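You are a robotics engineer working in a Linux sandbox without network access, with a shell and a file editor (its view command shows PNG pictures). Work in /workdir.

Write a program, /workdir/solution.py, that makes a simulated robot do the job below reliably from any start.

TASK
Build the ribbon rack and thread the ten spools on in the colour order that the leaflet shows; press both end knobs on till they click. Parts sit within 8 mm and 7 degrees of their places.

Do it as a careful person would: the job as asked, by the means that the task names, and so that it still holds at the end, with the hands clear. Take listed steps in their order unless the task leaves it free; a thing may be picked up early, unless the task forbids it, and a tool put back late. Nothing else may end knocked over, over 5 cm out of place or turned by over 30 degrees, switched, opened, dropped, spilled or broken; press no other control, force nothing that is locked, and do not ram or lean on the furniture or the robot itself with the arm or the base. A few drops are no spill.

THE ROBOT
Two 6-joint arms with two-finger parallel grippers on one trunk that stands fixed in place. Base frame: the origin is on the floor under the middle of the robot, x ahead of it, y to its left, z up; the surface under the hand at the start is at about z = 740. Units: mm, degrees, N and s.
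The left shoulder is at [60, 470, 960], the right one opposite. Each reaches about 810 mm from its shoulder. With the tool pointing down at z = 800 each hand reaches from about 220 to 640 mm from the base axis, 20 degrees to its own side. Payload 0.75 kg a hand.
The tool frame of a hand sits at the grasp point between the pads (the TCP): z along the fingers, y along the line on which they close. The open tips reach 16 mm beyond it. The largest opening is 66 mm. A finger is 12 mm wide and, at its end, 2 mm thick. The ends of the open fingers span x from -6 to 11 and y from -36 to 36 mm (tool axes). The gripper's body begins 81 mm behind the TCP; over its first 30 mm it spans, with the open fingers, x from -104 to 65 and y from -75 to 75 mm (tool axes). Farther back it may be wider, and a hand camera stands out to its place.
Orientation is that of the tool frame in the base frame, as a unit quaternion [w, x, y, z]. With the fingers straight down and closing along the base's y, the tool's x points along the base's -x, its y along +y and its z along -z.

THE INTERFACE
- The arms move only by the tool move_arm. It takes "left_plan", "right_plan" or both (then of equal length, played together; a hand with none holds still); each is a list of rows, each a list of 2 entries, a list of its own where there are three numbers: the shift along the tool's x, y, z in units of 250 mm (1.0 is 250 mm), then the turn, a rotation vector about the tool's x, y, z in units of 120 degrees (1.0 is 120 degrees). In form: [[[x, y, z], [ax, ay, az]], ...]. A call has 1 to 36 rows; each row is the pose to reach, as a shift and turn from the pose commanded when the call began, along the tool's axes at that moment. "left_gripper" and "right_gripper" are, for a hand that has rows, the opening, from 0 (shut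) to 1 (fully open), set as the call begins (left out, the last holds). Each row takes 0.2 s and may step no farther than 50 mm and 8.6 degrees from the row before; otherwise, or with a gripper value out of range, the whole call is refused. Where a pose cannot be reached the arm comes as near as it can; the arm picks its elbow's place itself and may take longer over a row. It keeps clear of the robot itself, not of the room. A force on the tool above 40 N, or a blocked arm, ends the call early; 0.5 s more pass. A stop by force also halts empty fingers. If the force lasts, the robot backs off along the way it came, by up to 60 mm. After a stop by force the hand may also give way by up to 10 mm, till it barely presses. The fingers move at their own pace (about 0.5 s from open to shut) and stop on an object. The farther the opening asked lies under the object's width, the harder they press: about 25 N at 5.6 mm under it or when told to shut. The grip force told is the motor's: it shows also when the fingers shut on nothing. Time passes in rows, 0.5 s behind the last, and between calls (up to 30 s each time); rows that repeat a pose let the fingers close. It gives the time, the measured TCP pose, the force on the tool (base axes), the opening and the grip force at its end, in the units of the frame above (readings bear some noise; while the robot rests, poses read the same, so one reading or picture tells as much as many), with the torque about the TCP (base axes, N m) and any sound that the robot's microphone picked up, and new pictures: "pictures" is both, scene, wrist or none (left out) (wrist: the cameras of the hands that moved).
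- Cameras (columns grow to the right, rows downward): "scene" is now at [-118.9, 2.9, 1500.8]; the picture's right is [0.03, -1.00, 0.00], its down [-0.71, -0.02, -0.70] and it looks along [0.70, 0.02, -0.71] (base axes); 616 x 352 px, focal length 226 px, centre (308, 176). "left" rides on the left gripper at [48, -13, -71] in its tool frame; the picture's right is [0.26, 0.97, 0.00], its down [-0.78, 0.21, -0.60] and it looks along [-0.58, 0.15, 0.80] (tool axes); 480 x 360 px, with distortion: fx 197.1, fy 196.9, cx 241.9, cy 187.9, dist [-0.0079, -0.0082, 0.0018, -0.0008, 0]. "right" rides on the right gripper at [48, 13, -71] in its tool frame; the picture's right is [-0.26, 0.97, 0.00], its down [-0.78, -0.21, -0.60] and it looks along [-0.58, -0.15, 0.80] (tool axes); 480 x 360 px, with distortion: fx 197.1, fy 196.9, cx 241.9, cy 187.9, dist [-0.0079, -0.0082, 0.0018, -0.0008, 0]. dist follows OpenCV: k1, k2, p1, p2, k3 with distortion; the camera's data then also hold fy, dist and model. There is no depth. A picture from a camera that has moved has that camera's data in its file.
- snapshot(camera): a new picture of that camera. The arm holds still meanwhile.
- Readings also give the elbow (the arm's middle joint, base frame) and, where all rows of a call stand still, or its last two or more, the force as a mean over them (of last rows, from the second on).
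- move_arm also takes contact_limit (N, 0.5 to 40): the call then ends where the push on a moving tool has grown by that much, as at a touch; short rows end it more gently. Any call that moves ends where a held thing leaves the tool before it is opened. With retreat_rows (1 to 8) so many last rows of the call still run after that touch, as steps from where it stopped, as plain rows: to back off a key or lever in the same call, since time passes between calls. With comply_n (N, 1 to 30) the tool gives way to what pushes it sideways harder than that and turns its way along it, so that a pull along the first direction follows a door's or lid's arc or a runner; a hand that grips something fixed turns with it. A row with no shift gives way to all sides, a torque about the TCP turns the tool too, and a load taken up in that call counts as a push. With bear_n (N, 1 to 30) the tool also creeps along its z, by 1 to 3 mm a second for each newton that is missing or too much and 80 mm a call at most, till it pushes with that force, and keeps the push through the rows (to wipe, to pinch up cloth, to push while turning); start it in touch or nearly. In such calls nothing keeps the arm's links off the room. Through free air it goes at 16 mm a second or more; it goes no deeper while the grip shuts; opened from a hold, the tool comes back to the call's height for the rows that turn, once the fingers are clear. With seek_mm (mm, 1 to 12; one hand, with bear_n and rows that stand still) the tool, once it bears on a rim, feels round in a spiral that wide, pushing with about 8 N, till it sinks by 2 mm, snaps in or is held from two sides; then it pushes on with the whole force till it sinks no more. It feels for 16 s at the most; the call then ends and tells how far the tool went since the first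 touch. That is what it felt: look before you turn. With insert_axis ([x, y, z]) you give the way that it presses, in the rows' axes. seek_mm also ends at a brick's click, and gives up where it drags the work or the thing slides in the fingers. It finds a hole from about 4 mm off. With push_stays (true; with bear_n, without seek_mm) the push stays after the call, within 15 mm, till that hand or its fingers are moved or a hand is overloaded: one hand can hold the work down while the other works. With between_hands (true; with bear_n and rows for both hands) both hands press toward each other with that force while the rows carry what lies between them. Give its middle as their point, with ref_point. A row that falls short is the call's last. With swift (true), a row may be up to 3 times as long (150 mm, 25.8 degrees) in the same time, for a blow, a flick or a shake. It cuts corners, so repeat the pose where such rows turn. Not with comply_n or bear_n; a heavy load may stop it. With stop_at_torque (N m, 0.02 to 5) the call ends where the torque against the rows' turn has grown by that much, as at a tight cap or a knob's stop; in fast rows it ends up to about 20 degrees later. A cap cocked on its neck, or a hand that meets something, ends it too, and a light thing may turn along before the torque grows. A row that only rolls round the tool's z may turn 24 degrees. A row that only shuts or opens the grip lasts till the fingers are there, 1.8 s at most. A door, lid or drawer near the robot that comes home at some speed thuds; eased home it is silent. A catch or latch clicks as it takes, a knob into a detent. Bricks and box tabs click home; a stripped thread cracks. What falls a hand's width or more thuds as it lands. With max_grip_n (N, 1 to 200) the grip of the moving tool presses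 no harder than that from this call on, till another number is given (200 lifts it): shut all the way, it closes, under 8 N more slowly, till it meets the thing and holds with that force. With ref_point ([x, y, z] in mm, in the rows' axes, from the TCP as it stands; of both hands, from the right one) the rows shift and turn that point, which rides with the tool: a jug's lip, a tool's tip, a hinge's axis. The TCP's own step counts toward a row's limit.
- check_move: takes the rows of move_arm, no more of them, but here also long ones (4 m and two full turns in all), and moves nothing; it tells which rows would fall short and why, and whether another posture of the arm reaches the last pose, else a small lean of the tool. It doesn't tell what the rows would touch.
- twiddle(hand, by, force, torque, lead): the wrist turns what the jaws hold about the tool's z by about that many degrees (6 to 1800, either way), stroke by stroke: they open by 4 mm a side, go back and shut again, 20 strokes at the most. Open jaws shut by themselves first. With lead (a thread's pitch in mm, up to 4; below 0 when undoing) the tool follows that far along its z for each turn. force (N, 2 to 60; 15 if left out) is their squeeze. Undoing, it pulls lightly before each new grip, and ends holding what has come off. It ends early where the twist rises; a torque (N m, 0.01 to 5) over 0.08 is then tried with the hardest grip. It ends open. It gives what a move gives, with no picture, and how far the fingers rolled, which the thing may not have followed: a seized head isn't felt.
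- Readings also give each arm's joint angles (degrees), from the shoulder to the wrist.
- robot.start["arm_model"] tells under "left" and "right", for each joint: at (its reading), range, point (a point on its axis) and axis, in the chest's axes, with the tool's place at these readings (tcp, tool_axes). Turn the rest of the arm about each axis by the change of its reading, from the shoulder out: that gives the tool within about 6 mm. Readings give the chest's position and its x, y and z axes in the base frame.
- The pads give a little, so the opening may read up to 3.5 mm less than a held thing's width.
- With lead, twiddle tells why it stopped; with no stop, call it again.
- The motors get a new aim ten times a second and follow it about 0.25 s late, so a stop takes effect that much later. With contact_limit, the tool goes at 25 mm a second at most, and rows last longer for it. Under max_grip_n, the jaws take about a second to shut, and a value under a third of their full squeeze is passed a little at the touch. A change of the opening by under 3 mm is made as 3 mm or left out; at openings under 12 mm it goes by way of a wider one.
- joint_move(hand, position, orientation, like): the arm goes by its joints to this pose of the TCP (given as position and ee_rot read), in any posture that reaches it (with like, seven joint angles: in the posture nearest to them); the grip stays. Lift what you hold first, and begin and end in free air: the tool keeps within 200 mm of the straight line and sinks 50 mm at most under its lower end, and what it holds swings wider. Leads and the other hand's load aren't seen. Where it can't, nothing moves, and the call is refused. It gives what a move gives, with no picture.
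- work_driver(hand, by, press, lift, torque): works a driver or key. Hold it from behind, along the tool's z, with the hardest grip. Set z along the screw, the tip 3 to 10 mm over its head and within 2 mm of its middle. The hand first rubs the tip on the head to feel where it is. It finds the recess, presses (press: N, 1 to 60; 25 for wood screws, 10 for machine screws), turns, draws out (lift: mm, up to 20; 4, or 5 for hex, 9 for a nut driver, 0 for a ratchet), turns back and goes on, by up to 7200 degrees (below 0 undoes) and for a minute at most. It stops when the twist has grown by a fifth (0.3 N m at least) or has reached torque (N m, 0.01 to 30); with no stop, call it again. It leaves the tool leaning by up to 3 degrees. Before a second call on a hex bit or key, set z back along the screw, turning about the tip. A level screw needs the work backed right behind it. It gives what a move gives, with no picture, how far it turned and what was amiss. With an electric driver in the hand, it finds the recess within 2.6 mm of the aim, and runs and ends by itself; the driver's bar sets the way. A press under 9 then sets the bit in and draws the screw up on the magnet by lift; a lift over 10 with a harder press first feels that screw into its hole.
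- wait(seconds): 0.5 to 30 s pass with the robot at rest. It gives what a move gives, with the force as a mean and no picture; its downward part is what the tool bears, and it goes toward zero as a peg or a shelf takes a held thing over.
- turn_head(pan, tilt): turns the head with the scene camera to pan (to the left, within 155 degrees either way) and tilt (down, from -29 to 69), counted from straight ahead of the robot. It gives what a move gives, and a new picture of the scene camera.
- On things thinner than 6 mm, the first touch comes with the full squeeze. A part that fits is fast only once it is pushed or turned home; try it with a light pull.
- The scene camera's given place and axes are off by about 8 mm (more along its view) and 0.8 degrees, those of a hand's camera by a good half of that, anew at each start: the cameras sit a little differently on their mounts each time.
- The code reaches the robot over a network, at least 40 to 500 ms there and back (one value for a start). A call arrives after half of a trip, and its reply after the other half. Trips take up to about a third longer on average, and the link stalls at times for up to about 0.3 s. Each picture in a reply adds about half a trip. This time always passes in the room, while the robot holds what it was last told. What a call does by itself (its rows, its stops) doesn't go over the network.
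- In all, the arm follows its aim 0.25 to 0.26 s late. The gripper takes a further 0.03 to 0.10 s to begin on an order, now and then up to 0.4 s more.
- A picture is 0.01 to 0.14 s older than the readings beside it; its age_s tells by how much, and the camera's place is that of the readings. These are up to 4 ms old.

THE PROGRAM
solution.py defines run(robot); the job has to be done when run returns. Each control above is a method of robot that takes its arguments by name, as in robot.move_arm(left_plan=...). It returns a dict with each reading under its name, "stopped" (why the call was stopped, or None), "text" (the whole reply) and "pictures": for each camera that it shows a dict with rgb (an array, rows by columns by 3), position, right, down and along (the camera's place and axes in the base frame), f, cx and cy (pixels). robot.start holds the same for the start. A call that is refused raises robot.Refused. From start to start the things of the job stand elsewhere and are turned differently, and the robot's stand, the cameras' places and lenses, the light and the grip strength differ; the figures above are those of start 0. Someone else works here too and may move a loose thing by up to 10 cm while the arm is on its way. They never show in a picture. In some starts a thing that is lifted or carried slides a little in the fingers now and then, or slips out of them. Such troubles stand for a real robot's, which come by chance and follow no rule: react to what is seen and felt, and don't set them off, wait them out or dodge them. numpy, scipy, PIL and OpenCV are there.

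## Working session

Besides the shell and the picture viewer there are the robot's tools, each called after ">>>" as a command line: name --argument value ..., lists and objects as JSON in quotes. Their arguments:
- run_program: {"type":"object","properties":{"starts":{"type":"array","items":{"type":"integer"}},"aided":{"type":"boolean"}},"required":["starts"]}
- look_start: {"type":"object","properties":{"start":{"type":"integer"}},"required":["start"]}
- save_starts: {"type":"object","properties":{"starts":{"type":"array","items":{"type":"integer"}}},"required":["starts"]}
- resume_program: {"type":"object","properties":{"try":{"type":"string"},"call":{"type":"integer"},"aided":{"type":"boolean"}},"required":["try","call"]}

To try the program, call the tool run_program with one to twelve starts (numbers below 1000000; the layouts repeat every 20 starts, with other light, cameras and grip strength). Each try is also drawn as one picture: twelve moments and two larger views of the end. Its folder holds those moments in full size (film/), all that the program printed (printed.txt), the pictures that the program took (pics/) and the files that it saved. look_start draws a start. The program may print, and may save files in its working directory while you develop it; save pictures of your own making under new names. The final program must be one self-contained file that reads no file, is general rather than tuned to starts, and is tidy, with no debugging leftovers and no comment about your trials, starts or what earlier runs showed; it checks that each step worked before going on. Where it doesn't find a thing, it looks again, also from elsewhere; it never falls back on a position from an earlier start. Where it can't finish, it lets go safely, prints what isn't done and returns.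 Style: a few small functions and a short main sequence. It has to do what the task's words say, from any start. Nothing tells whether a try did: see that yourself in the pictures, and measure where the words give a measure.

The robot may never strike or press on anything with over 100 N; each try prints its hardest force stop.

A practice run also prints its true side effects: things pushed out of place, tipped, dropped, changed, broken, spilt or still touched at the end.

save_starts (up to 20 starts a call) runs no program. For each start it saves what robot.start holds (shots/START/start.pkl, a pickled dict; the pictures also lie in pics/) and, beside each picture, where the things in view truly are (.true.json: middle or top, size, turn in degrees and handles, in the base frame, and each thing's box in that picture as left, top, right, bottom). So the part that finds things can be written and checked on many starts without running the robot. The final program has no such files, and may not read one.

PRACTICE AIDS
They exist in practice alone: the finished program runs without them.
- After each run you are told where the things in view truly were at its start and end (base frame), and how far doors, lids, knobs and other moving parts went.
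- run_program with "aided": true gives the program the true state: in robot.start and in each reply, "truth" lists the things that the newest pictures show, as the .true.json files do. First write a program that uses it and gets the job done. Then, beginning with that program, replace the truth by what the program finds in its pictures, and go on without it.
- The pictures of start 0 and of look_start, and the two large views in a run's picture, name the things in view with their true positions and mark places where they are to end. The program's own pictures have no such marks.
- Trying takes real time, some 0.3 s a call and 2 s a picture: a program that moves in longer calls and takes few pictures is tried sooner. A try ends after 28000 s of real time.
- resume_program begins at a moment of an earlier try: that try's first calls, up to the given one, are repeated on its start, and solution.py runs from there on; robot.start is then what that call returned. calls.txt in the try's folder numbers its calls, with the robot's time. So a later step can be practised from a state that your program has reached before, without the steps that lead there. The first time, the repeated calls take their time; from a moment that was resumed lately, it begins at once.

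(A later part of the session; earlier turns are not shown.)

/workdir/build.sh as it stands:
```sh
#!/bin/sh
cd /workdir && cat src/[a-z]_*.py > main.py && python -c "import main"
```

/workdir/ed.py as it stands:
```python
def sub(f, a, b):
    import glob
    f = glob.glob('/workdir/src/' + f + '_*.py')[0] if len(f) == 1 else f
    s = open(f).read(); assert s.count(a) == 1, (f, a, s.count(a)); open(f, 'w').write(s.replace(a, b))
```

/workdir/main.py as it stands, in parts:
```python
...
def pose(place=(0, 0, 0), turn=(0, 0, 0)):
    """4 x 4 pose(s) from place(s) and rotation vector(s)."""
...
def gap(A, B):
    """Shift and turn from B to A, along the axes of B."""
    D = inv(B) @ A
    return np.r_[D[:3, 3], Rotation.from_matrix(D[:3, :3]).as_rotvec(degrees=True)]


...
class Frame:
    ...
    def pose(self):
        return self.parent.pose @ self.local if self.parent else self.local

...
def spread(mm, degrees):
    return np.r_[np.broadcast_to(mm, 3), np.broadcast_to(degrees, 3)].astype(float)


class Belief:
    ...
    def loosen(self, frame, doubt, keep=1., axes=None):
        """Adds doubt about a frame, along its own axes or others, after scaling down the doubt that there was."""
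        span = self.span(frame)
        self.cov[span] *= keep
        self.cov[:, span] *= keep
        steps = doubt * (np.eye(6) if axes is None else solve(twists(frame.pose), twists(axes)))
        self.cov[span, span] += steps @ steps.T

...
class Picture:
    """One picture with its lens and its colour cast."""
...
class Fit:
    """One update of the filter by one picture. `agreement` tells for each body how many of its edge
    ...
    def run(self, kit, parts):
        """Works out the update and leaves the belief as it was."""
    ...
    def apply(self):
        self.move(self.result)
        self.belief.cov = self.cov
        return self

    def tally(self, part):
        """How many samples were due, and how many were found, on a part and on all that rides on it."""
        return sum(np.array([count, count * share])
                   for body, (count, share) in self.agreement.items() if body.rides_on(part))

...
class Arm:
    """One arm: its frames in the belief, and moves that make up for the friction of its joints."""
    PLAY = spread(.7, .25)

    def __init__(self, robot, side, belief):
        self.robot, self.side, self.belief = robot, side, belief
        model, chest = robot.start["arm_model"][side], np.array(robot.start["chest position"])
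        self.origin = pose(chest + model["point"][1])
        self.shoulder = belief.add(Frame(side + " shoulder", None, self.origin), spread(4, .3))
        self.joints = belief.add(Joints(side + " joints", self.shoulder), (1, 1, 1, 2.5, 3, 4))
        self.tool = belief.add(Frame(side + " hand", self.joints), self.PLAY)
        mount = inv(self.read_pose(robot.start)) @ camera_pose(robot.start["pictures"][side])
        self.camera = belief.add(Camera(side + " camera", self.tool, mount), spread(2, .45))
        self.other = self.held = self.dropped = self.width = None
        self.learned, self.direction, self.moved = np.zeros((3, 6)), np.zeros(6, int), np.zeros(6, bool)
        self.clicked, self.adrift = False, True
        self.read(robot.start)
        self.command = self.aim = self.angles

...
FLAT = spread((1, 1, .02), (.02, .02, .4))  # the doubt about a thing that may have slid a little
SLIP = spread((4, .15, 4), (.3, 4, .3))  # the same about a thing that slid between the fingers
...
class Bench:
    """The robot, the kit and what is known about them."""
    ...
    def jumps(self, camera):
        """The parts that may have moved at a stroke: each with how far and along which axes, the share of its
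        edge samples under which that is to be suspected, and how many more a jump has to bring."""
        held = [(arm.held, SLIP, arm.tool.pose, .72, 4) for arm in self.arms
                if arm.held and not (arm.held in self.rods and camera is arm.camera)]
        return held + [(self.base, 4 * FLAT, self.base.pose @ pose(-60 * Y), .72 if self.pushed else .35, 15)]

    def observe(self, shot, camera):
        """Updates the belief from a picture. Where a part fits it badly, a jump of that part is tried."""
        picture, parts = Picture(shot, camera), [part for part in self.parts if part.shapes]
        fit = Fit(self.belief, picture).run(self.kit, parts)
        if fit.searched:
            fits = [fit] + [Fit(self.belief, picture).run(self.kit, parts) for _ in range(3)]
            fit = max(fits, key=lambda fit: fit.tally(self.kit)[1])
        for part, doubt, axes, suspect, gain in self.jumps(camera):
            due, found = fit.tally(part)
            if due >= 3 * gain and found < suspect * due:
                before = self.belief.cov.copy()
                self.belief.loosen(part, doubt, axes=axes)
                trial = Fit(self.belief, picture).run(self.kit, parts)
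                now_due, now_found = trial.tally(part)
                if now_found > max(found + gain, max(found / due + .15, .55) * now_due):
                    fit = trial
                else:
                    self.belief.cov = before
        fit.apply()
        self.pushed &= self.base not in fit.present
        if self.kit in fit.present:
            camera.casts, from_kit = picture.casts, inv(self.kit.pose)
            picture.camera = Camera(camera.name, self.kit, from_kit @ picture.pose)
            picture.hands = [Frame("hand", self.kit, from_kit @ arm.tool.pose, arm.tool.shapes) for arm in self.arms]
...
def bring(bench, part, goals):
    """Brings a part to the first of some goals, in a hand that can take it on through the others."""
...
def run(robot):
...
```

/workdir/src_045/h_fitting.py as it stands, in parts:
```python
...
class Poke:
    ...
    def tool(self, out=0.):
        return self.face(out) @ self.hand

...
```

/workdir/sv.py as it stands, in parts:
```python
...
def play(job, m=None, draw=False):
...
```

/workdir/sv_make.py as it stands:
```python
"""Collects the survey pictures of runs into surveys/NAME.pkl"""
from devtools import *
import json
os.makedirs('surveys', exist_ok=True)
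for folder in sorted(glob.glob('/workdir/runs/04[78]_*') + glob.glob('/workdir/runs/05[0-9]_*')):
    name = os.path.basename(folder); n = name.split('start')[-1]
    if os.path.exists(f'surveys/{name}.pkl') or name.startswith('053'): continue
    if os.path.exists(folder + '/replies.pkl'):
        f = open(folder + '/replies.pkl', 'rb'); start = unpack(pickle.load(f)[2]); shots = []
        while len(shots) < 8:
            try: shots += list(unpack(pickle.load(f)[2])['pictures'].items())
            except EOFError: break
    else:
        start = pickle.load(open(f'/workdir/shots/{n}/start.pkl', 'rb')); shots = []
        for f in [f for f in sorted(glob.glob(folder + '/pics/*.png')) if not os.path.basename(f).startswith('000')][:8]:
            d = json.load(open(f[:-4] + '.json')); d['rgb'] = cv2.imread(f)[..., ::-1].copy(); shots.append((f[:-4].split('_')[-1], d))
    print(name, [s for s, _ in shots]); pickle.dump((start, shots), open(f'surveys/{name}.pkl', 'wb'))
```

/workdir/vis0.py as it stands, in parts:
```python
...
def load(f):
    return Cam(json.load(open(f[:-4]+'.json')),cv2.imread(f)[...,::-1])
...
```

View /workdir/view/a.png

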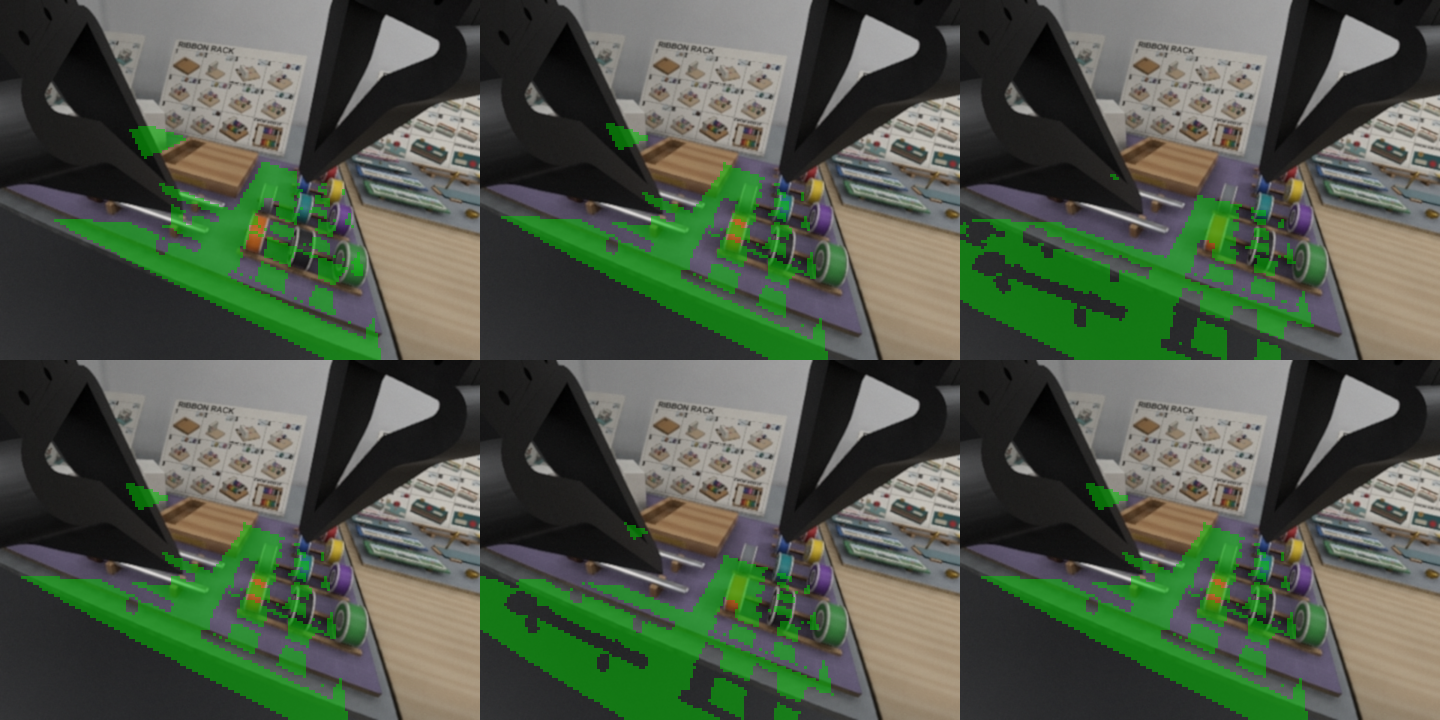

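```bash
cd /workdir
python - <<'E'
from ed import sub
sub('f','''        return held + [(self.base, 4 * FLAT, self.base.pose @ pose(-60 * Y), .72 if self.pushed else .35, 15)]

    def observe(self, shot, camera):
        """Updates the belief from a picture. Where a part fits it badly, a jump of that part is tried."""
        picture, parts = Picture(shot, camera), [part for part in self.parts if part.shapes]
        fit = Fit(self.belief, picture).run(self.kit, parts)
        if fit.searched:
            fits = [fit] + [Fit(self.belief, picture).run(self.kit, parts) for _ in range(3)]
            fit = max(fits, key=lambda fit: fit.tally(self.kit)[1])
        for part, doubt, axes, suspect, gain in self.jumps(camera):
            due, found = fit.tally(part)
            if due >= 3 * gain and found < suspect * due:
                before = self.belief.cov.copy()
                self.belief.loosen(part, doubt, axes=axes)
                trial = Fit(self.belief, picture).run(self.kit, parts)
                now_due, now_found = trial.tally(part)
                if now_found > max(found + gain, max(found / due + .15, .55) * now_due):
                    fit = trial
                else:
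                    self.belief.cov = before
        fit.apply()
        self.pushed &= self.base not in fit.present
        if self.kit in fit.present:
            camera.casts, from_kit = picture.casts, inv(self.kit.pose)
''','''        rack = self.base, self.base, 4 * FLAT, self.base.pose @ pose(-60 * Y), .72 if self.pushed else .35, 15
        return held + [rack] + [(arm.joints, self.kit, Arm.ZEROS / 2, None, .62, 100)
                                for arm in self.arms if camera is arm.camera]

    def fit(self, shot, camera):
        """A fit to a picture. Where the kit has to be searched for, it is the best of several."""
        parts, fits = [part for part in self.parts if part.shapes], []
        for count in range(1, 10):
            fits.append(Fit(self.belief, Picture(shot, camera)).run(self.kit, parts))
            fit = max(fits, key=lambda fit: fit.tally(self.kit)[1])
            due, found = fit.tally(self.kit)
            if not fit.searched or count >= 3 and found > .75 * due:
                break
        return fit

    def observe(self, shot, camera):
        """Updates the belief from a picture. Where something fits it badly, a jump is tried."""
        fit = self.fit(shot, camera)
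        for frame, shown, doubt, axes, suspect, gain in self.jumps(camera):
            due, found = fit.tally(shown)
            if due >= 3 * gain and found < suspect * due:
                before = self.belief.cov.copy()
                self.belief.loosen(frame, doubt, axes=axes)
                trial = self.fit(shot, camera)
                now_due, now_found = trial.tally(shown)
                if now_found > max(found + gain, max(found / due + .15, .55) * now_due):
                    fit = trial
                else:
                    self.belief.cov = before
        picture = fit.apply().picture
        self.pushed &= self.base not in fit.present
        if self.kit in fit.present:
            camera.casts, from_kit = picture.casts, inv(self.kit.pose)
''')
sub('f','''        """The parts that may have moved at a stroke: each with how far and along which axes, the share of its
        edge samples under which that is to be suspected, and how many more a jump has to bring."""
        held = [(arm.held, SLIP, arm.tool.pose, .72, 4) for arm in self.arms
''','''        """The frames that may be far from where they are believed to be. Each comes with the part that shows
        this, how far it may be and along which axes, the share of that part's edge samples under which a jump
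        is tried, and how many more the jump has to bring."""
        held = [(arm.held, arm.held, SLIP, arm.tool.pose, .72, 4) for arm in self.arms
''')
sub('d','''    PLAY = spread(.7, .25)
''','''    PLAY, ZEROS = spread(.7, .25), np.array([1, 1, 1, 2.5, 3, 4])
''')
sub('d','self.shoulder), (1, 1, 1, 2.5, 3, 4))','self.shoulder), self.ZEROS)')
sub('d','self.tool, mount), spread(2, .45))','self.tool, mount), spread((2.7, 2.7, 5.5), .45))')
E
./build.sh; cp main.py main_a.py; time python sv.py main_a 3 4001 4017 5016
```

```text
start4001 1 r19.8:0.75 r 5.9:0.83 r 3.2:0.78 l21.9:0.85 l 4.1:0.87 l 2.9:0.71 l 2.3:0.84 22s
start4001 0 r19.8:0.76 r 6.0:0.83 r 3.2:0.78 l21.9:0.85 l 4.1:0.86 l 2.9:0.71 l 2.3:0.84 47s
start4001 2 r19.8:0.75 r 5.9:0.83 r 3.2:0.78 l21.9:0.85 l 4.1:0.87 l 2.9:0.71 l 2.3:0.84 25s
start4017 0 r20.4:0.72 r 4.8:0.83 r 2.5:0.77 l21.9:0.78 l 4.0:0.75 l 2.6:0.72 l 1.5:0.86 27s
start4017 1 r20.4:0.72 r 4.8:0.83 r 3.4:0.77 l21.9:0.78 l 4.1:0.74 l 2.6:0.72 l 1.5:0.87 34s
start4017 2 r20.4:0.72 r 4.8:0.83 r 2.5:0.77 l21.9:0.78 l 4.0:0.75 l 2.6:0.72 l 1.5:0.86 24s
start5016 0 r20.4:0.78 r 5.2:0.84 r 2.4:0.82 l21.9:0.85 l 4.9:0.81 l 2.1:0.71 l 2.8:0.71 37s
start5016 1 r20.4:0.78 r 5.2:0.83 r 2.4:0.83 l21.9:0.85 l 4.9:0.81 l 2.1:0.71 l 2.8:0.72 23s
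start5016 2 r20.4:0.78 r 5.2:0.84 r 2.4:0.82 l21.9:0.85 l 4.9:0.81 l 2.1:0.71 l 2.8:0.71 20s
real	2m18.945s
user	4m14.698s
sys	0m1.049s
```

```bash
cd /workdir; sed 's/spread((2.7, 2.7, 5.5), .45)/spread(1.5, .3)/' main_a.py > main_b.py; (python sv.py main_b 2 4017 5016 > view/svb.txt; python sv.py main_a 1 > view/sva.txt) 2>&1; cat view/svb.txt view/sva.txt
```

```text
start4017 0 r20.2:0.73 r 3.5:0.83 r 2.1:0.77 l21.6:0.78 l 3.0:0.74 l 2.2:0.72 l 1.4:0.87 16s
start4017 1 r20.2:0.73 r 3.5:0.83 r 2.2:0.77 l21.6:0.78 l 3.0:0.74 l 2.2:0.72 l 1.4:0.87 19s
start5016 0 r20.1:0.78 r 4.3:0.84 r 2.0:0.82 l21.6:0.85 l 3.4:0.81 l 2.4:0.72 l 2.9:0.72 16s
start5016 1 r20.1:0.78 r 4.3:0.84 r 2.0:0.83 l21.6:0.85 l 3.4:0.81 l 2.4:0.71 l 2.9:0.72 17s
start2006 0 r21.3:0.77 r 5.6:0.79 r 2.8:0.80 l21.6:0.88 l 5.0:0.82 l 2.5:0.85 l 2.5:0.70 13s
start2005 0 r20.6:0.79 r 4.0:0.85 r 2.7:0.85 l21.6:0.87 l 5.2:0.71 l 3.1:0.79 l 2.4:0.76 20s
start2009 0 r21.4:0.72 r 6.6:0.79 r 2.7:0.83 l21.5:0.84 l 4.2:0.73 l 2.5:0.81 l 3.1:0.64 25s
start2014 0 r20.4:0.84 r 5.9:0.85 r 2.8:0.83 l21.7:0.75 l 3.8:0.73 l 2.6:0.67 l 3.6:0.59 25s
start3001 0 r19.8:0.85 r 5.4:0.81 r 3.3:0.87 l21.5:0.84 l 4.0:0.80 l 2.4:0.69 l 1.9:0.85 11s
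start3005 0 r20.6:0.74 r 3.9:0.80 r 2.6:0.82 l21.6:0.83 l 5.2:0.69 l 2.5:0.79 l 2.4:0.65 24s
start3006 0 r20.8:0.79 r 6.4:0.81 r 3.0:0.80 l21.7:0.82 l 5.1:0.73 l 2.5:0.83 l 2.4:0.66 18s
start4000 0 r20.7:0.79 r 3.7:0.85 r 2.6:0.81 l22.2:0.87 l 4.1:0.71 l 2.6:0.68 l 2.9:0.78 16s
start3018 0 r19.6:0.81 r 7.8:0.83 r 2.7:0.81 l21.8:0.82 l 5.2:0.78 l 3.3:0.79 l 1.9:0.67 20s
start4002 0 r20.6:0.83 r 4.2:0.83 r 3.1:0.87 l21.4:0.80 l 5.6:0.78 l 2.7:0.76 l 2.2:0.79 16s
start4003 0 r20.1:0.81 r 5.3:0.81 r 3.3:0.88 l22.2:0.86 l 3.7:0.72 l 2.6:0.71 l 2.6:0.80 11s
start4001 0 r19.8:0.76 r 6.0:0.83 r 3.2:0.78 l21.9:0.85 l 4.1:0.86 l 2.9:0.71 l 2.3:0.84 38s
start4005 0 r20.7:0.82 r 4.5:0.83 r 2.7:0.82 l21.6:0.85 l 5.2:0.70 l 2.5:0.78 l 2.2:0.58 26s
start4007 0 r21.2:0.76 r 6.9:0.82 r 3.6:0.82 l21.4:0.85 l 5.3:0.86 l 2.8:0.75 l 2.3:0.61 21s
start4012 0 r20.2:0.81 r 4.5:0.81 r 2.9:0.86 l22.5:0.83 l 3.8:0.75 l 2.4:0.73 l 2.8:0.71 13s
start4015 0 r20.6:0.84 r 4.3:0.84 r 2.5:0.88 l21.3:0.83 l 4.9:0.76 l 3.3:0.76 l 2.2:0.64 16s
start4019 0 r20.2:0.79 r 6.7:0.84 r 3.2:0.86 l22.3:0.82 l 4.2:0.75 l 2.5:0.60 l 2.4:0.78 23s
start4017 0 r20.4:0.72 r 4.8:0.83 r 2.5:0.77 l21.9:0.78 l 4.0:0.75 l 2.6:0.72 l 1.5:0.86 37s
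start5004 0 r20.8:0.78 r 4.6:0.79 r 3.6:0.85 l21.6:0.84 l 5.1:0.77 l 2.1:0.88 l 2.6:0.60 22s
start5006 0 r21.4:0.80 r 4.4:0.86 r 2.8:0.86 l21.7:0.88 l 5.0:0.84 l 2.5:0.82 l 2.5:0.70 16s
start5008 0 r19.9:0.80 r 5.8:0.83 r 3.3:0.82 l22.1:0.87 l 4.0:0.69 l 2.6:0.66 l 3.0:0.79 14s
start5009 0 r20.1:0.82 r 6.5:0.86 r 2.0:0.88 l21.5:0.83 l 4.2:0.77 l 2.5:0.80 l 3.4:0.68 16s
start5010 0 r19.9:0.86 r 5.5:0.83 r 2.8:0.84 l22.2:0.87 l 3.8:0.68 l 3.1:0.90 l 2.2:0.86 15s
start5011 0 r20.7:0.84 r 4.1:0.84 r 2.1:0.82 l21.6:0.86 l 4.6:0.71 l 3.4:0.81 l 2.1:0.67 20s
start5013 0 r19.9:0.79 r 6.2:0.80 r 2.8:0.79 l21.9:0.83 l 4.7:0.84 l 2.6:0.77 l 2.6:0.69 18s
start5014 0 r21.1:0.78 r 4.6:0.81 r 4.7:0.81 l21.8:0.85 l 3.8:0.80 l 2.6:0.72 l 3.6:0.62 14s
start5018 0 r20.7:0.79 r 5.6:0.80 r 2.8:0.82 l22.2:0.85 l 3.7:0.70 l 3.1:0.94 l 2.2:0.74 14s
start5016 0 r20.4:0.78 r 5.2:0.84 r 2.4:0.82 l21.9:0.85 l 4.9:0.81 l 2.1:0.71 l 2.8:0.71 40s
```

```bash
cd /workdir; cat > t84.py <<'E'
import sv, main_050, main_a
from devtools import *
sys.modules['main']=main_050
out={}
for d in sorted(glob.glob('runs/050_*')+glob.glob('runs/048_*')):
    name=os.path.basename(d)
    if name[-4:] in ('4001','4017'): continue
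    ref=pickle.load(open(sorted(glob.glob(d+'/ck_step*.pkl'))[-1],'rb'))[1]
    for m in (main_050,main_a):
        B=[]; init=m.Bench.__init__
        m.Bench.__init__=lambda s,r:(init(s,r),B.append(s))[0]
        sv.play((name,0),m); m.Bench.__init__=init
        for a,r in zip(B[0].arms,ref.arms): out.setdefault(m.__name__,[]).append(m.gap(a.camera.local,r.camera.local))
for k,v in out.items(): print(k,np.sqrt(np.mean(np.square(v),0)),abs(np.array(v)).max(0))
E
nohup python t84.py > view/t84.txt 2>&1 &
cat mock.py; cat full.py; cat runs/051_start5008/printed.txt runs/051_start5010/printed.txt
```

```text
"""Kinematic dry run of the planner on the layouts: mock.py LAYOUT [first step]"""
from devtools import *
import json, types
import main as m
from main import *
NOISE = float(os.environ.get('NOISE', 0))
def truth(n):
    things = {}
    for f in glob.glob(f'/workdir/shots/{n}/pics/*.true.json'):
        for t in json.load(open(f))['things']: things.setdefault(t['name'], t)
    return things
class Robot:
    class Refused(Exception): pass
    def __init__(s, n):
        s.start = pickle.load(open(f'/workdir/shots/{n}/start.pkl', 'rb')); s.state = dict(s.start, pictures={}, stopped=None, text=''); s.calls = 0; s.width = 0
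    def move_arm(s, **kw):
        s.calls += 1
        for side in ('left', 'right'):
            if side + '_plan' in kw:
                T = Arm.read_pose(types.SimpleNamespace(side=side), s.state); row = kw[side + '_plan'][-1]
                T = T @ pose(np.array(row[0]) * 250, np.array(row[1]) * 120)
                s.state[side + '_position'] = T[:3, 3]; s.state[side + '_ee_rot'] = np.roll(Rotation.from_matrix(T[:3, :3]).as_quat(), 1)
            if side + '_gripper' in kw: s.state[side + '_opening'] = kw[side + '_gripper'] * 66 or s.width
        return dict(s.state, pictures={side: 1 for side in ('left', 'right') if 'pictures' in kw and side + '_plan' in kw})
    def joint_move(s, **kw): return s.state
def dry(n, first=0, shift=None, verbose=True, last=99):
    robot = Robot(n); bench = Bench(robot); things = truth(n); out = []
    say = lambda *a: out.append(' '.join(str(x) for x in a))
    c = np.array([t for k, t in things.items() if 'red' in k][0]['centre']); kit = np.r_[np.round((c[:2] - (554, -161)) / 50) * 50, 0] + (475.25, 157.85, 749)
    move = np.zeros(3) if shift is None else np.r_[shift, 0] + (475.25, 157.85, 749) - kit
    bench.belief.put(bench.kit, pose(kit + move), spread(0, 0))
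    u, t = things['white upright'], things['white tie bar']
    bench.belief.put(bench.upright, pose(np.array(u['centre']) - 48.5 * Z + move, (u['yaw'] + 90) * Z), spread(0, 0))
    bench.belief.put(bench.tie, pose(np.array(t['centre']) + move, (t['yaw'] + 90) * Z) @ turned(X, t['tilt']), spread(0, 0))
    for p in bench.parts: p.shapes = p.model
    for arm in bench.arms: arm.follow(arm.glide([PARKED]))
    m.friction = lambda a, d: 0 * a
    def look(self, arm): arm.shot = None; return types.SimpleNamespace(present=self.parts + [self.kit], absent=[], tally=lambda p: (1, 1))
    Bench.look = look; m.borne = lambda *a: True; m.squeeze = lambda a, b: setattr(bench.right, 'clicked', True); Arm.press = lambda *a: True
    def shut_on(bench, arm, part, hold, width, *a):
        robot.width = width; O['shut_on'](bench, arm, part, hold, width, *a); robot.width = 0
        if part.parent is not bench.kit and 'hand' not in part.parent.name: say(f'clamp{arm.side[0].upper()} z{arm.tool.pose[:3, 2].round(1)} at{hold[:3, 3].round()} strain{strain(arm.angles):.1f} q{arm.angles[1:3].round()}')
    def grasp(bench, arm, part, hold, width, *a):
        O['grasp'](bench, arm, part, hold, width, *a)
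        if a and a[0] < SPARE: say('TIGHT')
        if NOISE: part.local = part.local @ stepped(NOISE * np.random.normal(size=6) * spread((1, .2, 1), (.7, 1.5, .7)))
        k = np.argmin([abs((part.symmetries @ g) - hold).sum((1, 2)).min() for g in part.grips])
        say(f'{arm.side[0].upper()}:w{width:g},z{(arm.tool.pose[:3, 2]).round(1)}'.replace(' ', ''))
    def squeeze(bench, rod):
        a = bench.right; a.clicked = True; say(f'sqR z{a.tool.pose[:3, 2].round(1)} x{a.tool.pose[:3, 0].round(1)} at{inv(a.held.local)[:3, 3].round()} strain{strain(a.angles):.1f} q{a.angles.round()}')
    m.squeeze = squeeze
    def stance_costs(*a): c = O['stance_costs'](*a); say(f'st{c.min():.1f}' + (f'/{c.argmin() // 4}' if len(c) == 20 else '')); return c
    def view(self, arm, target, *a, **k):
        try: r = O['view'](self, arm, target, *a, **k)
        except Failure as f: say('NOVIEW', f); raise
        d = target - arm.camera.pose[:3, 3]; hid = render(self.obstacles(arm, [a[3] if len(a) > 3 else None]), target, -unit(d)[None])[0][0] < norm(d)
        say(f'view{arm.side[0].upper()}:{norm(d):.0f}{unit(d).round(1)}{"HID" * int(hid)}'.replace(' ', '')); return r
    Bench.view = view
    m.grasp, m.stance_costs, m.shut_on = grasp, stance_costs, shut_on
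    for k, (name, step, *args) in enumerate(leaflet(bench)[1:last]):
        t0 = time.time(); out.clear()
        if k < first:
            if step is fit_upright: bench.belief.attach(bench.upright, bench.base); bench.upright.local = pose(SLOT_FLOOR * Z)
            if step is fit_rod: args[0].local = pose(21 * Y); hang(bench, args[0], 0, 0)
            if step is fit_spool: args[1].parent = args[0].hole; args[1].local = pose((51 - ROD_LENGTH) * Y); hang(bench, args[0], 0, 0)
            if step is fit_tie:
                bench.belief.attach(bench.tie, bench.upright); bench.tie.local = pose((0, -129.5, 65))
                for rod in bench.rods: hang(bench, rod, 0, 0, 22.6)
            continue
        try: step(bench, *args)
        except Failure as f: say('FAILURE', f); print(n, name, *out, traceback.extract_tb(f.__traceback__)[-3].name, traceback.extract_tb(f.__traceback__)[-2].name); return
        if verbose: print(n, name, *out, f'({time.time() - t0:.0f}s)', flush=True)
    print(n, 'calls', robot.calls)
O = dict(view=m.Bench.view, grasp=m.grasp, stance_costs=m.stance_costs, shut_on=m.shut_on)
if __name__ == '__main__':
    for n in sys.argv[1].split(','):
        n, *shift = map(int, n.split(':')); print('shift', shift) if shift else 0; dry(n, int(sys.argv[2]) if len(sys.argv) > 2 else 0, shift or None, last=int(sys.argv[3]) + 2 if len(sys.argv) > 3 else 99)
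import sys; sys.path.insert(0, '/workdir')
from devtools import *
import main as m
def run(robot):
    rec = Recorder(robot); instrument(m, rec)
    m.run(rec)
    log('END', rec.calls, rec.reply['time'])
Trouble: the far knob is not where it should be.
Trouble: the arm was stopped on its way.
Trouble: the arm was stopped on its way.
Trouble: the fingers missed the far knob.
Trouble: the far knob does not click on.
Trouble: the far knob does not click on.
The rack is built.
Trouble: the far knob does not click on.
Trouble: the far knob does not click on.
The rack is built.
```

```bash
cd /workdir; cat runs/051_start5014/printed.txt; for d in runs/050_*; do echo $d; awk '/##### fit_knob/{p=1} p' $d/log.txt | grep "shut_on.*knob\|squeeze\|together\|hand over" | cut -c1-170; done
```

```text
Trouble: the upright jams in the slot.
Trouble: the near knob does not click on.
Trouble: the near knob does not click on.
The rack is built.
runs/050_start4000
  [454-459] shut_on ('left', 'far knob', 20.2, array([-0.31,  0.  , -0.95]))
== hand over far knob
  [462-466] shut_on ('right', 'far knob', 23.0, array([-0.03,  0.99, -0.13]))
  [491] together F [ 5.4 -1.7 -1.2] at [ 0.6 -0.2 -0.1] F [12.7 14.  -0.6] at [-1.8  1.1 -0.1]
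  [492] together F [ 5.4 -3.3 -2. ] at [ 0.9 -0.2  0.1] F [6.3 9.2 0.8] at [-1.7  7.   0.7]
  [490-492] squeeze True
  [505-509] shut_on ('left', 'near knob', 20.0, array([-0.31,  0.01, -0.95]))
== hand over near knob
  [512-519] shut_on ('right', 'near knob', 22.7, array([ 0.34,  0.92, -0.18]))
  [541] together F [ 6.6 -3.4 -1.4] at [-0.   0.1 -0.2] F [ 3.   3.3 -0.5] at [-1.3  2.1  0.1]
  [542] together F [ 6.3 -4.5 -4.8] at [-0.3  0.2 -0.3] F [1.9 4.7 0.1] at [-1.1  3.5  0.9]
  [543] together F [ 1.3 -1.   0.9] at [-0.  -0.3 -0.5] F [ 6.   8.9 -1.3] at [-1.2  5.1  0.8]
  [540-543] squeeze True
runs/050_start4001
  [460-464] shut_on ('right', 'far knob', 22.4, array([ 0.08,  0.5 , -0.86]))
  [486] together F [ 1.2 -1.4 -1.5] at [ 0.4  0.2 -0.3] F [7.7 4.2 0.7] at [-0.8  2.8  0.6]
  [487] together F [ 7.7 -3.6  1.9] at [ 0.9 -0.2 -0.8] F [12.6  7.8  1. ] at [-1.4  3.9  0.6]
  [488] together F [-1.9  0.5  0.5] at [ 0.8 -0.3 -0.7] F [11.1  6.5  0.5] at [-3.  11.2  0.9]
  [485-488] squeeze True
  [501-505] shut_on ('left', 'near knob', 20.0, array([-0.31, -0.02, -0.95]))
== hand over near knob
  [508-512] shut_on ('right', 'near knob', 23.0, array([-0.02,  0.99, -0.14]))
  [536] together F [ 0.5  0.  -0.9] at [ 0.2 -0.1 -0.5] F [5.3 4.8 0.1] at [ 0.1  1.6 -0.6]
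  [537] together F [-0.1 -0.3 -0.2] at [ 0.2 -0.3 -0.3] F [12.1 12.   0.9] at [-2.   7.3 -0.4]
  [535-537] squeeze True
runs/050_start4002
  [465-469] shut_on ('left', 'far knob', 20.2, array([-0.31, -0.  , -0.95]))
== hand over far knob
  [472-478] shut_on ('right', 'far knob', 22.7, array([ 0.35,  0.92, -0.18]))
  [504] together F [ 7.9 -2.3 -0.3] at [ 0.2 -0.2 -0.3] F [ 8.7 15.4  0.5] at [-1.1  3.6  0.7]
  [505] together F [ 9.3 -2.1  0.1] at [ 0.3 -0.3 -0.3] F [10.6 16.9  1.1] at [-0.6  3.8  0.2]
  [506] together F [ 6.2 -1.9  1.3] at [ 0.3 -0.5 -0.5] F [ -7.9 -11.6  -0.4] at [-0.8  5.4  1.8]
  [503-506] squeeze True
  [528-532] shut_on ('left', 'near knob', 20.2, array([-0.31,  0.01, -0.95]))
== hand over near knob
  [535-539] shut_on ('right', 'near knob', 22.7, array([-0.27,  0.91, -0.31]))
  [568] together F [0.7 0.  0.1] at [ 0.3 -0.4  0.2] F [12.5 19.3 -1.4] at [-0.5  4.2 -2.1]
  [567-568] squeeze True
runs/050_start4003
  [507-515] shut_on ('left', 'far knob', 20.2, array([-0.31, -0.01, -0.95]))
== hand over far knob
  [518-525] shut_on ('right', 'far knob', 23.0, array([-0.03,  0.99, -0.15]))
  [547] together F [10.1 -5.1 -1.5] at [ 0.6 -0.2 -0.4] F [5.9 6.2 0.1] at [-0.7  4.   0.6]
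  [548] together F [11.6 -4.1  0.6] at [ 0.5 -0.4 -0.2] F [11.3 11.   0.5] at [-0.4  7.7 -0.2]
  [549] together F [ 4.4 -1.5  1. ] at [ 0.7 -0.8 -0.2] F [9.6 7.8 1.3] at [-0.4  8.9 -0.3]
  [550] together F [ 1.9 -2.  -0.3] at [ 0.8 -1.6 -0.5] F [-3.8 -1.9  0.4] at [-0.8  9.9  0.6]
  [546-550] squeeze True
  [574-580] shut_on ('left', 'near knob', 20.2, array([-0.3 , -0.01, -0.95]))
== hand over near knob
  [583-591] shut_on ('right', 'near knob', 23.0, array([-0.02,  0.99, -0.15]))
  [613] together F [-2.8  3.3  1.5] at [ 0.2 -0.  -0.1] F [ 3.8  4.3 -0.2] at [-1.2  2.8  0.5]
  [614] together F [-0.7  0.7 -0.5] at [ 0.1 -0.3 -0.2] F [10.6 11.   0.4] at [-0.8  5.2  0.7]
  [615] together F [ 4.2 -2.7  0.1] at [ 0.2 -1.  -0.1] F [10.1 10.5  0.9] at [-1.3  5.2  0.3]
  [616] together F [ 1.9 -1.  -0.1] at [-0.1 -2.7 -0.1] F [-6.3 -4.9 -0.6] at [-1.3 11.3  3.4]
  [612-616] squeeze True
runs/050_start4005
  [441-445] shut_on ('left', 'far knob', 20.2, array([-0.31, -0.01, -0.95]))
== hand over far knob
  [448-452] shut_on ('right', 'far knob', 23.0, array([ 0.23,  0.92, -0.33]))
  [475] together F [-3.1  0.1 -3.3] at [ 0.5 -1.1 -0.1] F [11.5 11.3 -7.8] at [-2.5  3.5  1.2]
  [474-475] squeeze True
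  [489-493] shut_on ('left', 'near knob', 20.2, array([-0.31, -0.01, -0.95]))
== hand over near knob
  [496-501] shut_on ('right', 'near knob', 22.7, array([ 0.34,  0.92, -0.18]))
  [525] together F [ 5.9 -1.1 -0.5] at [ 0.1 -0.  -0.7] F [ 4.7  6.7 -1.9] at [-1.   1.9  0.3]
  [526] together F [-0.5 -0.1 -1.1] at [ 0.2 -0.2  0. ] F [ 0.7  0.  -2.9] at [-1.6  4.2  0.1]
  [524-526] squeeze True
runs/050_start4007
  [452-457] shut_on ('left', 'far knob', 20.1, array([-0.3 , -0.01, -0.95]))
== hand over far knob
  [460-464] shut_on ('right', 'far knob', 22.4, array([-0.08,  0.97, -0.21]))
  [494] together F [7.2 0.4 0.9] at [ 0.3 -0.1 -0.1] F [-0.9 -1.3  0.4] at [ 0.1  1.4 -0.4]
  [495] together F [ 8.6 -0.5  0.8] at [ 0.6 -0.8 -0.4] F [14.  20.  -0.7] at [-3.2  6.2  0.8]
  [493-495] squeeze True
  [511-515] shut_on ('left', 'near knob', 20.1, array([-0.31,  0.01, -0.95]))
== hand over near knob
  [518-522] shut_on ('right', 'near knob', 23.1, array([-0.03,  0.99, -0.14]))
  [548] together F [1.9 0.4 0.5] at [-0.2 -0.4 -0.2] F [ 9.3 16.7 -2.8] at [-0.7  3.6  0.6]
  [549] together F [ 0.9 -0.7 -0.2] at [-0.2 -0.5 -0.1] F [11.5 21.6 -2.4] at [-1.3  5.6  1.6]
  [547-549] squeeze True
runs/050_start4012
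  [476-482] shut_on ('left', 'far knob', 20.0, array([-0.31, -0.  , -0.95]))
== hand over far knob
  [485-489] shut_on ('right', 'far knob', 23.2, array([-0.03,  0.99, -0.13]))
  [511] together F [-4.3  1.8  0. ] at [ 0.1 -0.  -0.1] F [12.3 10.4 -0.9] at [ 0.5  1.7 -1.3]
  [510-511] squeeze True
  [531-535] shut_on ('left', 'near knob', 20.0, array([-0.31, -0.01, -0.95]))
== hand over near knob
  [538-542] shut_on ('right', 'near knob', 23.2, array([-0.03,  0.99, -0.14]))
  [571] together F [3.5 0.  0.6] at [ 0.3 -0.1 -0.2] F [-1.9 -0.2  0.2] at [-0.4  1.2  0.3]
  [572] together F [ 4.9 -1.2 -0.6] at [ 0.5 -0.4 -0.8] F [-2.7 -2.1  0. ] at [-1.2  3.3  0.9]
  [573] together F [-1.9  0.4  0. ] at [ 0.3 -0.4 -0.6] F [10.3  8.3  1.8] at [0.2 7.3 0.9]
  [570-573] squeeze True
runs/050_start4015
  [456-460] shut_on ('left', 'far knob', 20.2, array([-0.31, -0.01, -0.95]))
== hand over far knob
  [463-467] shut_on ('right', 'far knob', 23.0, array([ 0.01,  0.98, -0.18]))
  [490] together F [ 1.6 -1.  -0.5] at [ 0.4 -0.1 -0.2] F [10.7 15.  -0.3] at [-0.6  3.3  0.3]
  [491] together F [ 1.  -0.4  0.6] at [ 0.5 -0.3 -0.2] F [12.4 16.3  0. ] at [-0.8  4.2  0.3]
  [492] together F [ 2.   0.  -0.8] at [ 0.4 -4.  -0.2] F [2.1 3.1 0.9] at [-1.2  6.   2.1]
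  [493] together F [ 2.2 -0.8 -1.8] at [ 0.4 -4.4 -0.2] F [-4.9 -8.6 -0.2] at [-1.9  7.8  3.1]
  [489-493] squeeze True
  [509-513] shut_on ('left', 'near knob', 20.1, array([-0.31, -0.  , -0.95]))
== hand over near knob
  [516-521] shut_on ('right', 'near knob', 22.8, array([ 0.34,  0.92, -0.18]))
  [544] together F [-0.2 -0.9  1.1] at [ 0.2 -0.4 -0.1] F [1.7 4.1 0.1] at [-0.9  1.  -0.4]
  [545] together F [ 4.5 -1.3 -1.5] at [ 0.1 -1.  -0.1] F [ 5.8 10.7 -0.4] at [-1.4  4.6  1.5]
  [543-545] squeeze True
runs/050_start4017
  [507-511] shut_on ('left', 'far knob', 20.2, array([-0.31, -0.01, -0.95]))
== hand over far knob
  [514-518] shut_on ('right', 'far knob', 23.1, array([-0.03,  0.99, -0.13]))
  [541] together F [-3.   1.6 -1.9] at [ 0.3 -0.1 -0.4] F [ 2.4  2.3 -2.6] at [-1.1  3.8  1.7]
  [540-541] squeeze True
  [561-565] shut_on ('left', 'near knob', 20.2, array([-0.31, -0.01, -0.95]))
== hand over near knob
  [568-572] shut_on ('right', 'near knob', 23.1, array([-0.02,  0.99, -0.13]))
  [594] together F [ 5.1 -2.4 -0.3] at [-0.1 -0.2 -0.2] F [ 2.9  4.6 -0.5] at [-0.5  3.2  0.5]
  [595] together F [11.1 -4.7 -1.2] at [ 0.2 -0.7 -0.4] F [12.2 12.7 -0.5] at [-2.1  5.8  0.6]
  [596] together F [ 5.8 -2.4  1. ] at [ 0.1 -1.8 -0.9] F [5.1 5.9 0. ] at [-1.7  9.   2.5]
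  [593-596] squeeze True
runs/050_start4019
  [465-470] shut_on ('left', 'far knob', 20.0, array([-0.31, -0.02, -0.95]))
== hand over far knob
  [473-479] shut_on ('right', 'far knob', 22.6, array([ 0.33,  0.93, -0.18]))
  [501] together F [ 6.3 -3.4 -1.1] at [ 0.2  0.1 -0.2] F [3.  5.  0.1] at [-1.9  4.   0.1]
  [502] together F [-2.8  1.3 -1. ] at [ 0.1 -0.1 -0.3] F [ 9.6  9.1 -1.3] at [-1.2  6.3  0.4]
  [500-502] squeeze True
  [522-526] shut_on ('left', 'near knob', 20.0, array([-0.31, -0.  , -0.95]))
== hand over near knob
  [529-533] shut_on ('right', 'near knob', 22.6, array([ 0.34,  0.92, -0.18]))
  [557] together F [-2.6  1.3  0.1] at [ 0.2  0.1 -0.3] F [ 2.9  4.9 -0.1] at [-1.4  4.9  0.8]
  [558] together F [ 1.5 -2.8 -0.7] at [ 0.4  0.  -0.2] F [ 7.4  7.8 -0.2] at [-1.6  4.2 -0.4]
  [559] together F [ 2.8 -2.9 -1.5] at [ 0.3 -0.8 -0.2] F [ 7.1 11.4  0. ] at [-2.5  7.1  0.3]
  [556-559] squeeze True
```

```bash
cd /workdir; cat view/t84.txt | tail -3; grep -n "def squeeze" -B45 -A25 src_045/h_fitting.py | head -150; grep -n "def fit_knob" -B30 -A25 src_045/h_fitting.py
```

```text
start3001 0 r19.8:0.85 r 5.4:0.81 r 3.3:0.87 l21.5:0.84 l 4.0:0.80 l 2.4:0.69 l 1.9:0.85 16s
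start3005 0 r20.4:0.75 r 3.2:0.80 r 2.4:0.82 l21.4:0.83 l 4.3:0.69 l 2.2:0.79 l 2.4:0.65 15s
start3005 0 r20.6:0.74 r 3.9:0.80 r 2.6:0.82 l21.6:0.83 l 5.2:0.69 l 2.5:0.79 l 2.4:0.65 25s
178-        return self.face(out) @ self.hand
179-
180-    def offset(self):
181-        """Where the fingertips are, seen from the face."""
182-        return gap(self.arm.tool.pose @ inv(self.hand), self.face())[:3]
183-
184-    def inspect(self):
185-        """Looks at the face through open fingers."""
186-        best(np.array([self.cost]))
187-        self.bench.travel(self.arm, self.arm.angles_for(self.tool(15) @ back(45)), opening=OPEN, look=True)
188-        if not self.bench.confirm(self.part):
189-            self.bench.travel(self.arm, self.arm.angles_for(self.tool(15) @ back(45)))
190-
191-    def approach(self):
192-        self.arm.send([self.arm.command] * 2, opening=0)
193-        self.bench.slide(self.arm, self.tool(15))
194-        self.bench.slide(self.arm, self.tool(4), 4)
195-        self.arm.settle(2)
196-
197-    def astray(self):
198-        return norm(self.offset()[::2])
199-
200-    def push(self, depth):
201-        """Moves the fingertips on to some depth beyond the face, and anew if they land off its middle."""
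202-        for tries in range(5):
203-            if tries:
204-                self.arm.follow(self.arm.line(self.tool(4 - depth), 3), free=False)
205-            self.arm.follow(self.arm.line(self.tool(-depth), 3), free=False)
206-            if self.astray() < 2 + tries / 2:
207-                break
208-
209-    def leaning(self, force):
210-        """The command for a push on the middle of the face."""
211-        stand = self.arm.angles_for(self.tool(self.offset()[1]))
212-        return self.arm.leaning(-force * self.face()[:3, 1], self.face()[:3, 3], stand)
213-
214-    def retreat(self):
215-        """Draws back and looks at the face again."""
216-        self.bench.touched()
217-        self.arm.follow(self.arm.line(self.tool(15), 5), free=False)
218-        self.bench.slide(self.arm, self.tool(15) @ back(45))
219-        self.arm.send([self.arm.command] * 2, opening=OPEN, look=True)
220-        self.bench.look(self.arm)
221-
222-
223:def squeeze(pusher, anvil):
224-    """Both hands push toward each other in short, ever firmer pushes, until there is a click or a tip slides."""
225-    def push(*forces):
226-        together({poke.arm: [poke.leaning(force + more) for force in forces] for poke, more in ((pusher, 2), (anvil, 0))})
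227-
228-    push(2, 4, 4)
229-    for peak in (11, 16, 21, 26, 30, 30):
230-        push(*np.minimum((5, 14, 23, 32, 32, 23, 14, 5), peak))
231-        if anvil.arm.clicked or max(pusher.astray(), anvil.astray()) > 7.5:
232-            break
233-    push(2, 0)
234-
235-
236-# ---------------------------------------------------------------- the steps of the leaflet
237-
238-def fit_upright(bench):
239-    seat = Seat(bench.upright, bench.base, SLOT_FLOOR * Z, -Z, 0, BASE_TOP - SLOT_FLOOR, 2)
240-    arm = enter(bench, seat, 0)
241-    insert(bench, arm, seat, 0)
242-    arm.press(6 * seat.direction(), bench.upright.middle())
243-    if seat.error()[0] > 4:
244-        withdraw(bench, arm, seat, "jams in the slot")
245-    deposit(bench, arm, seat)
246-    let_go(bench, arm)
247-    bench.confirm(bench.upright)
248-    if seat.error()[0] > 3 or seat.error()[2] > 3.5:
328-    withdraw(bench, arm, seat, "missed the rod")
329-
330-
331-def fit_spool(bench, rod, spool):
332-    if spool.parent is not rod.hole:
333-        if rod.sticking_out() > 5:
334-            push_home(bench, rod)
335-        half = SPOOL_WIDTH / 2
336-        deep, shallow = (Seat(spool, rod, (depth - half - ROD_LENGTH) * Y, Y, half, depth, 5) for depth in (40, 28))
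337-        easy = any(placing_costs(bench, arm, spool, deep.goals()).min() < 2 for arm in bench.arms)
338-        arm = thread(bench, deep if easy else shallow, [rod], SPOOL_PLAY)
339-        bench.belief.attach(spool, rod.hole)
340-        hang(bench, rod, rod.sticking_out() + .7, 2)
341-        let_go(bench, arm)
342-    bench.confirm(spool)
343-
344-
345-def fit_tie(bench):
346-    if bench.tie.parent is not bench.upright:
347-        for rod in bench.rods:
348-            push_home(bench, rod)
349-        tips = placed(inv(bench.upright.pose), [rod.along(-ROD_LENGTH) for rod in bench.rods]).mean(0)
350-        depth = KNOB_BORE + 2 * TIE_HALF + 1
351-        seat = Seat(bench.tie, bench.upright, tips + (depth - TIE_HALF) * Y, Y, TIE_HALF, depth, 3.5, (0, -6, 6, -12, 12))
352-        arm = thread(bench, seat, bench.rods, 1.8, 11)
353-        bench.belief.put(bench.tie, pose(-1.8 * Z) @ bench.tie.pose, spread(1, 1.5))
354-        let_go(bench, arm)
355-    bench.confirm(bench.tie)
356-
357-
358:def fit_knob(bench, rod):
359-    knob, depth = rod.knob, KNOB_BORE + 1
360-    if knob.parent is not rod:
361-        push_home(bench, rod)
362-        seat = Seat(knob, rod, (depth - KNOB_HALF - ROD_LENGTH) * Y, Y, KNOB_HALF, depth, 3.5)
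363-        bench.left.clicked = bench.right.clicked = False
364-        arm = thread(bench, seat, [rod], 1.5, 7)
365-        bench.belief.put(knob, pose(-Z) @ seat.pose(max(seat.error()[0], 2)), spread(1, 2))
366-        let_go(bench, arm)
367-    bench.confirm(knob)
368-    press_knob(bench, rod, knob)
369-
370-
371-def press_knob(bench, rod, knob):
372-    """Backs the knob with one hand and presses the rod into it with the other."""
373-    if not bench.left.clicked:
374-        pusher, anvil = Poke(bench, bench.left, rod, HEAD_LENGTH, 6), Poke(bench, bench.right, knob, -KNOB_HALF, 5)
375-        bench.park(pusher.arm)
376-        anvil.inspect()
377-        anvil.approach()
378-        anvil.push(5.5 - rod.sticking_out())
379-        hang(bench, rod, 5, 2.5)
380-        pusher.inspect()
381-        pusher.approach()
382-        pusher.push(-1)
383-        squeeze(pusher, anvil)
```

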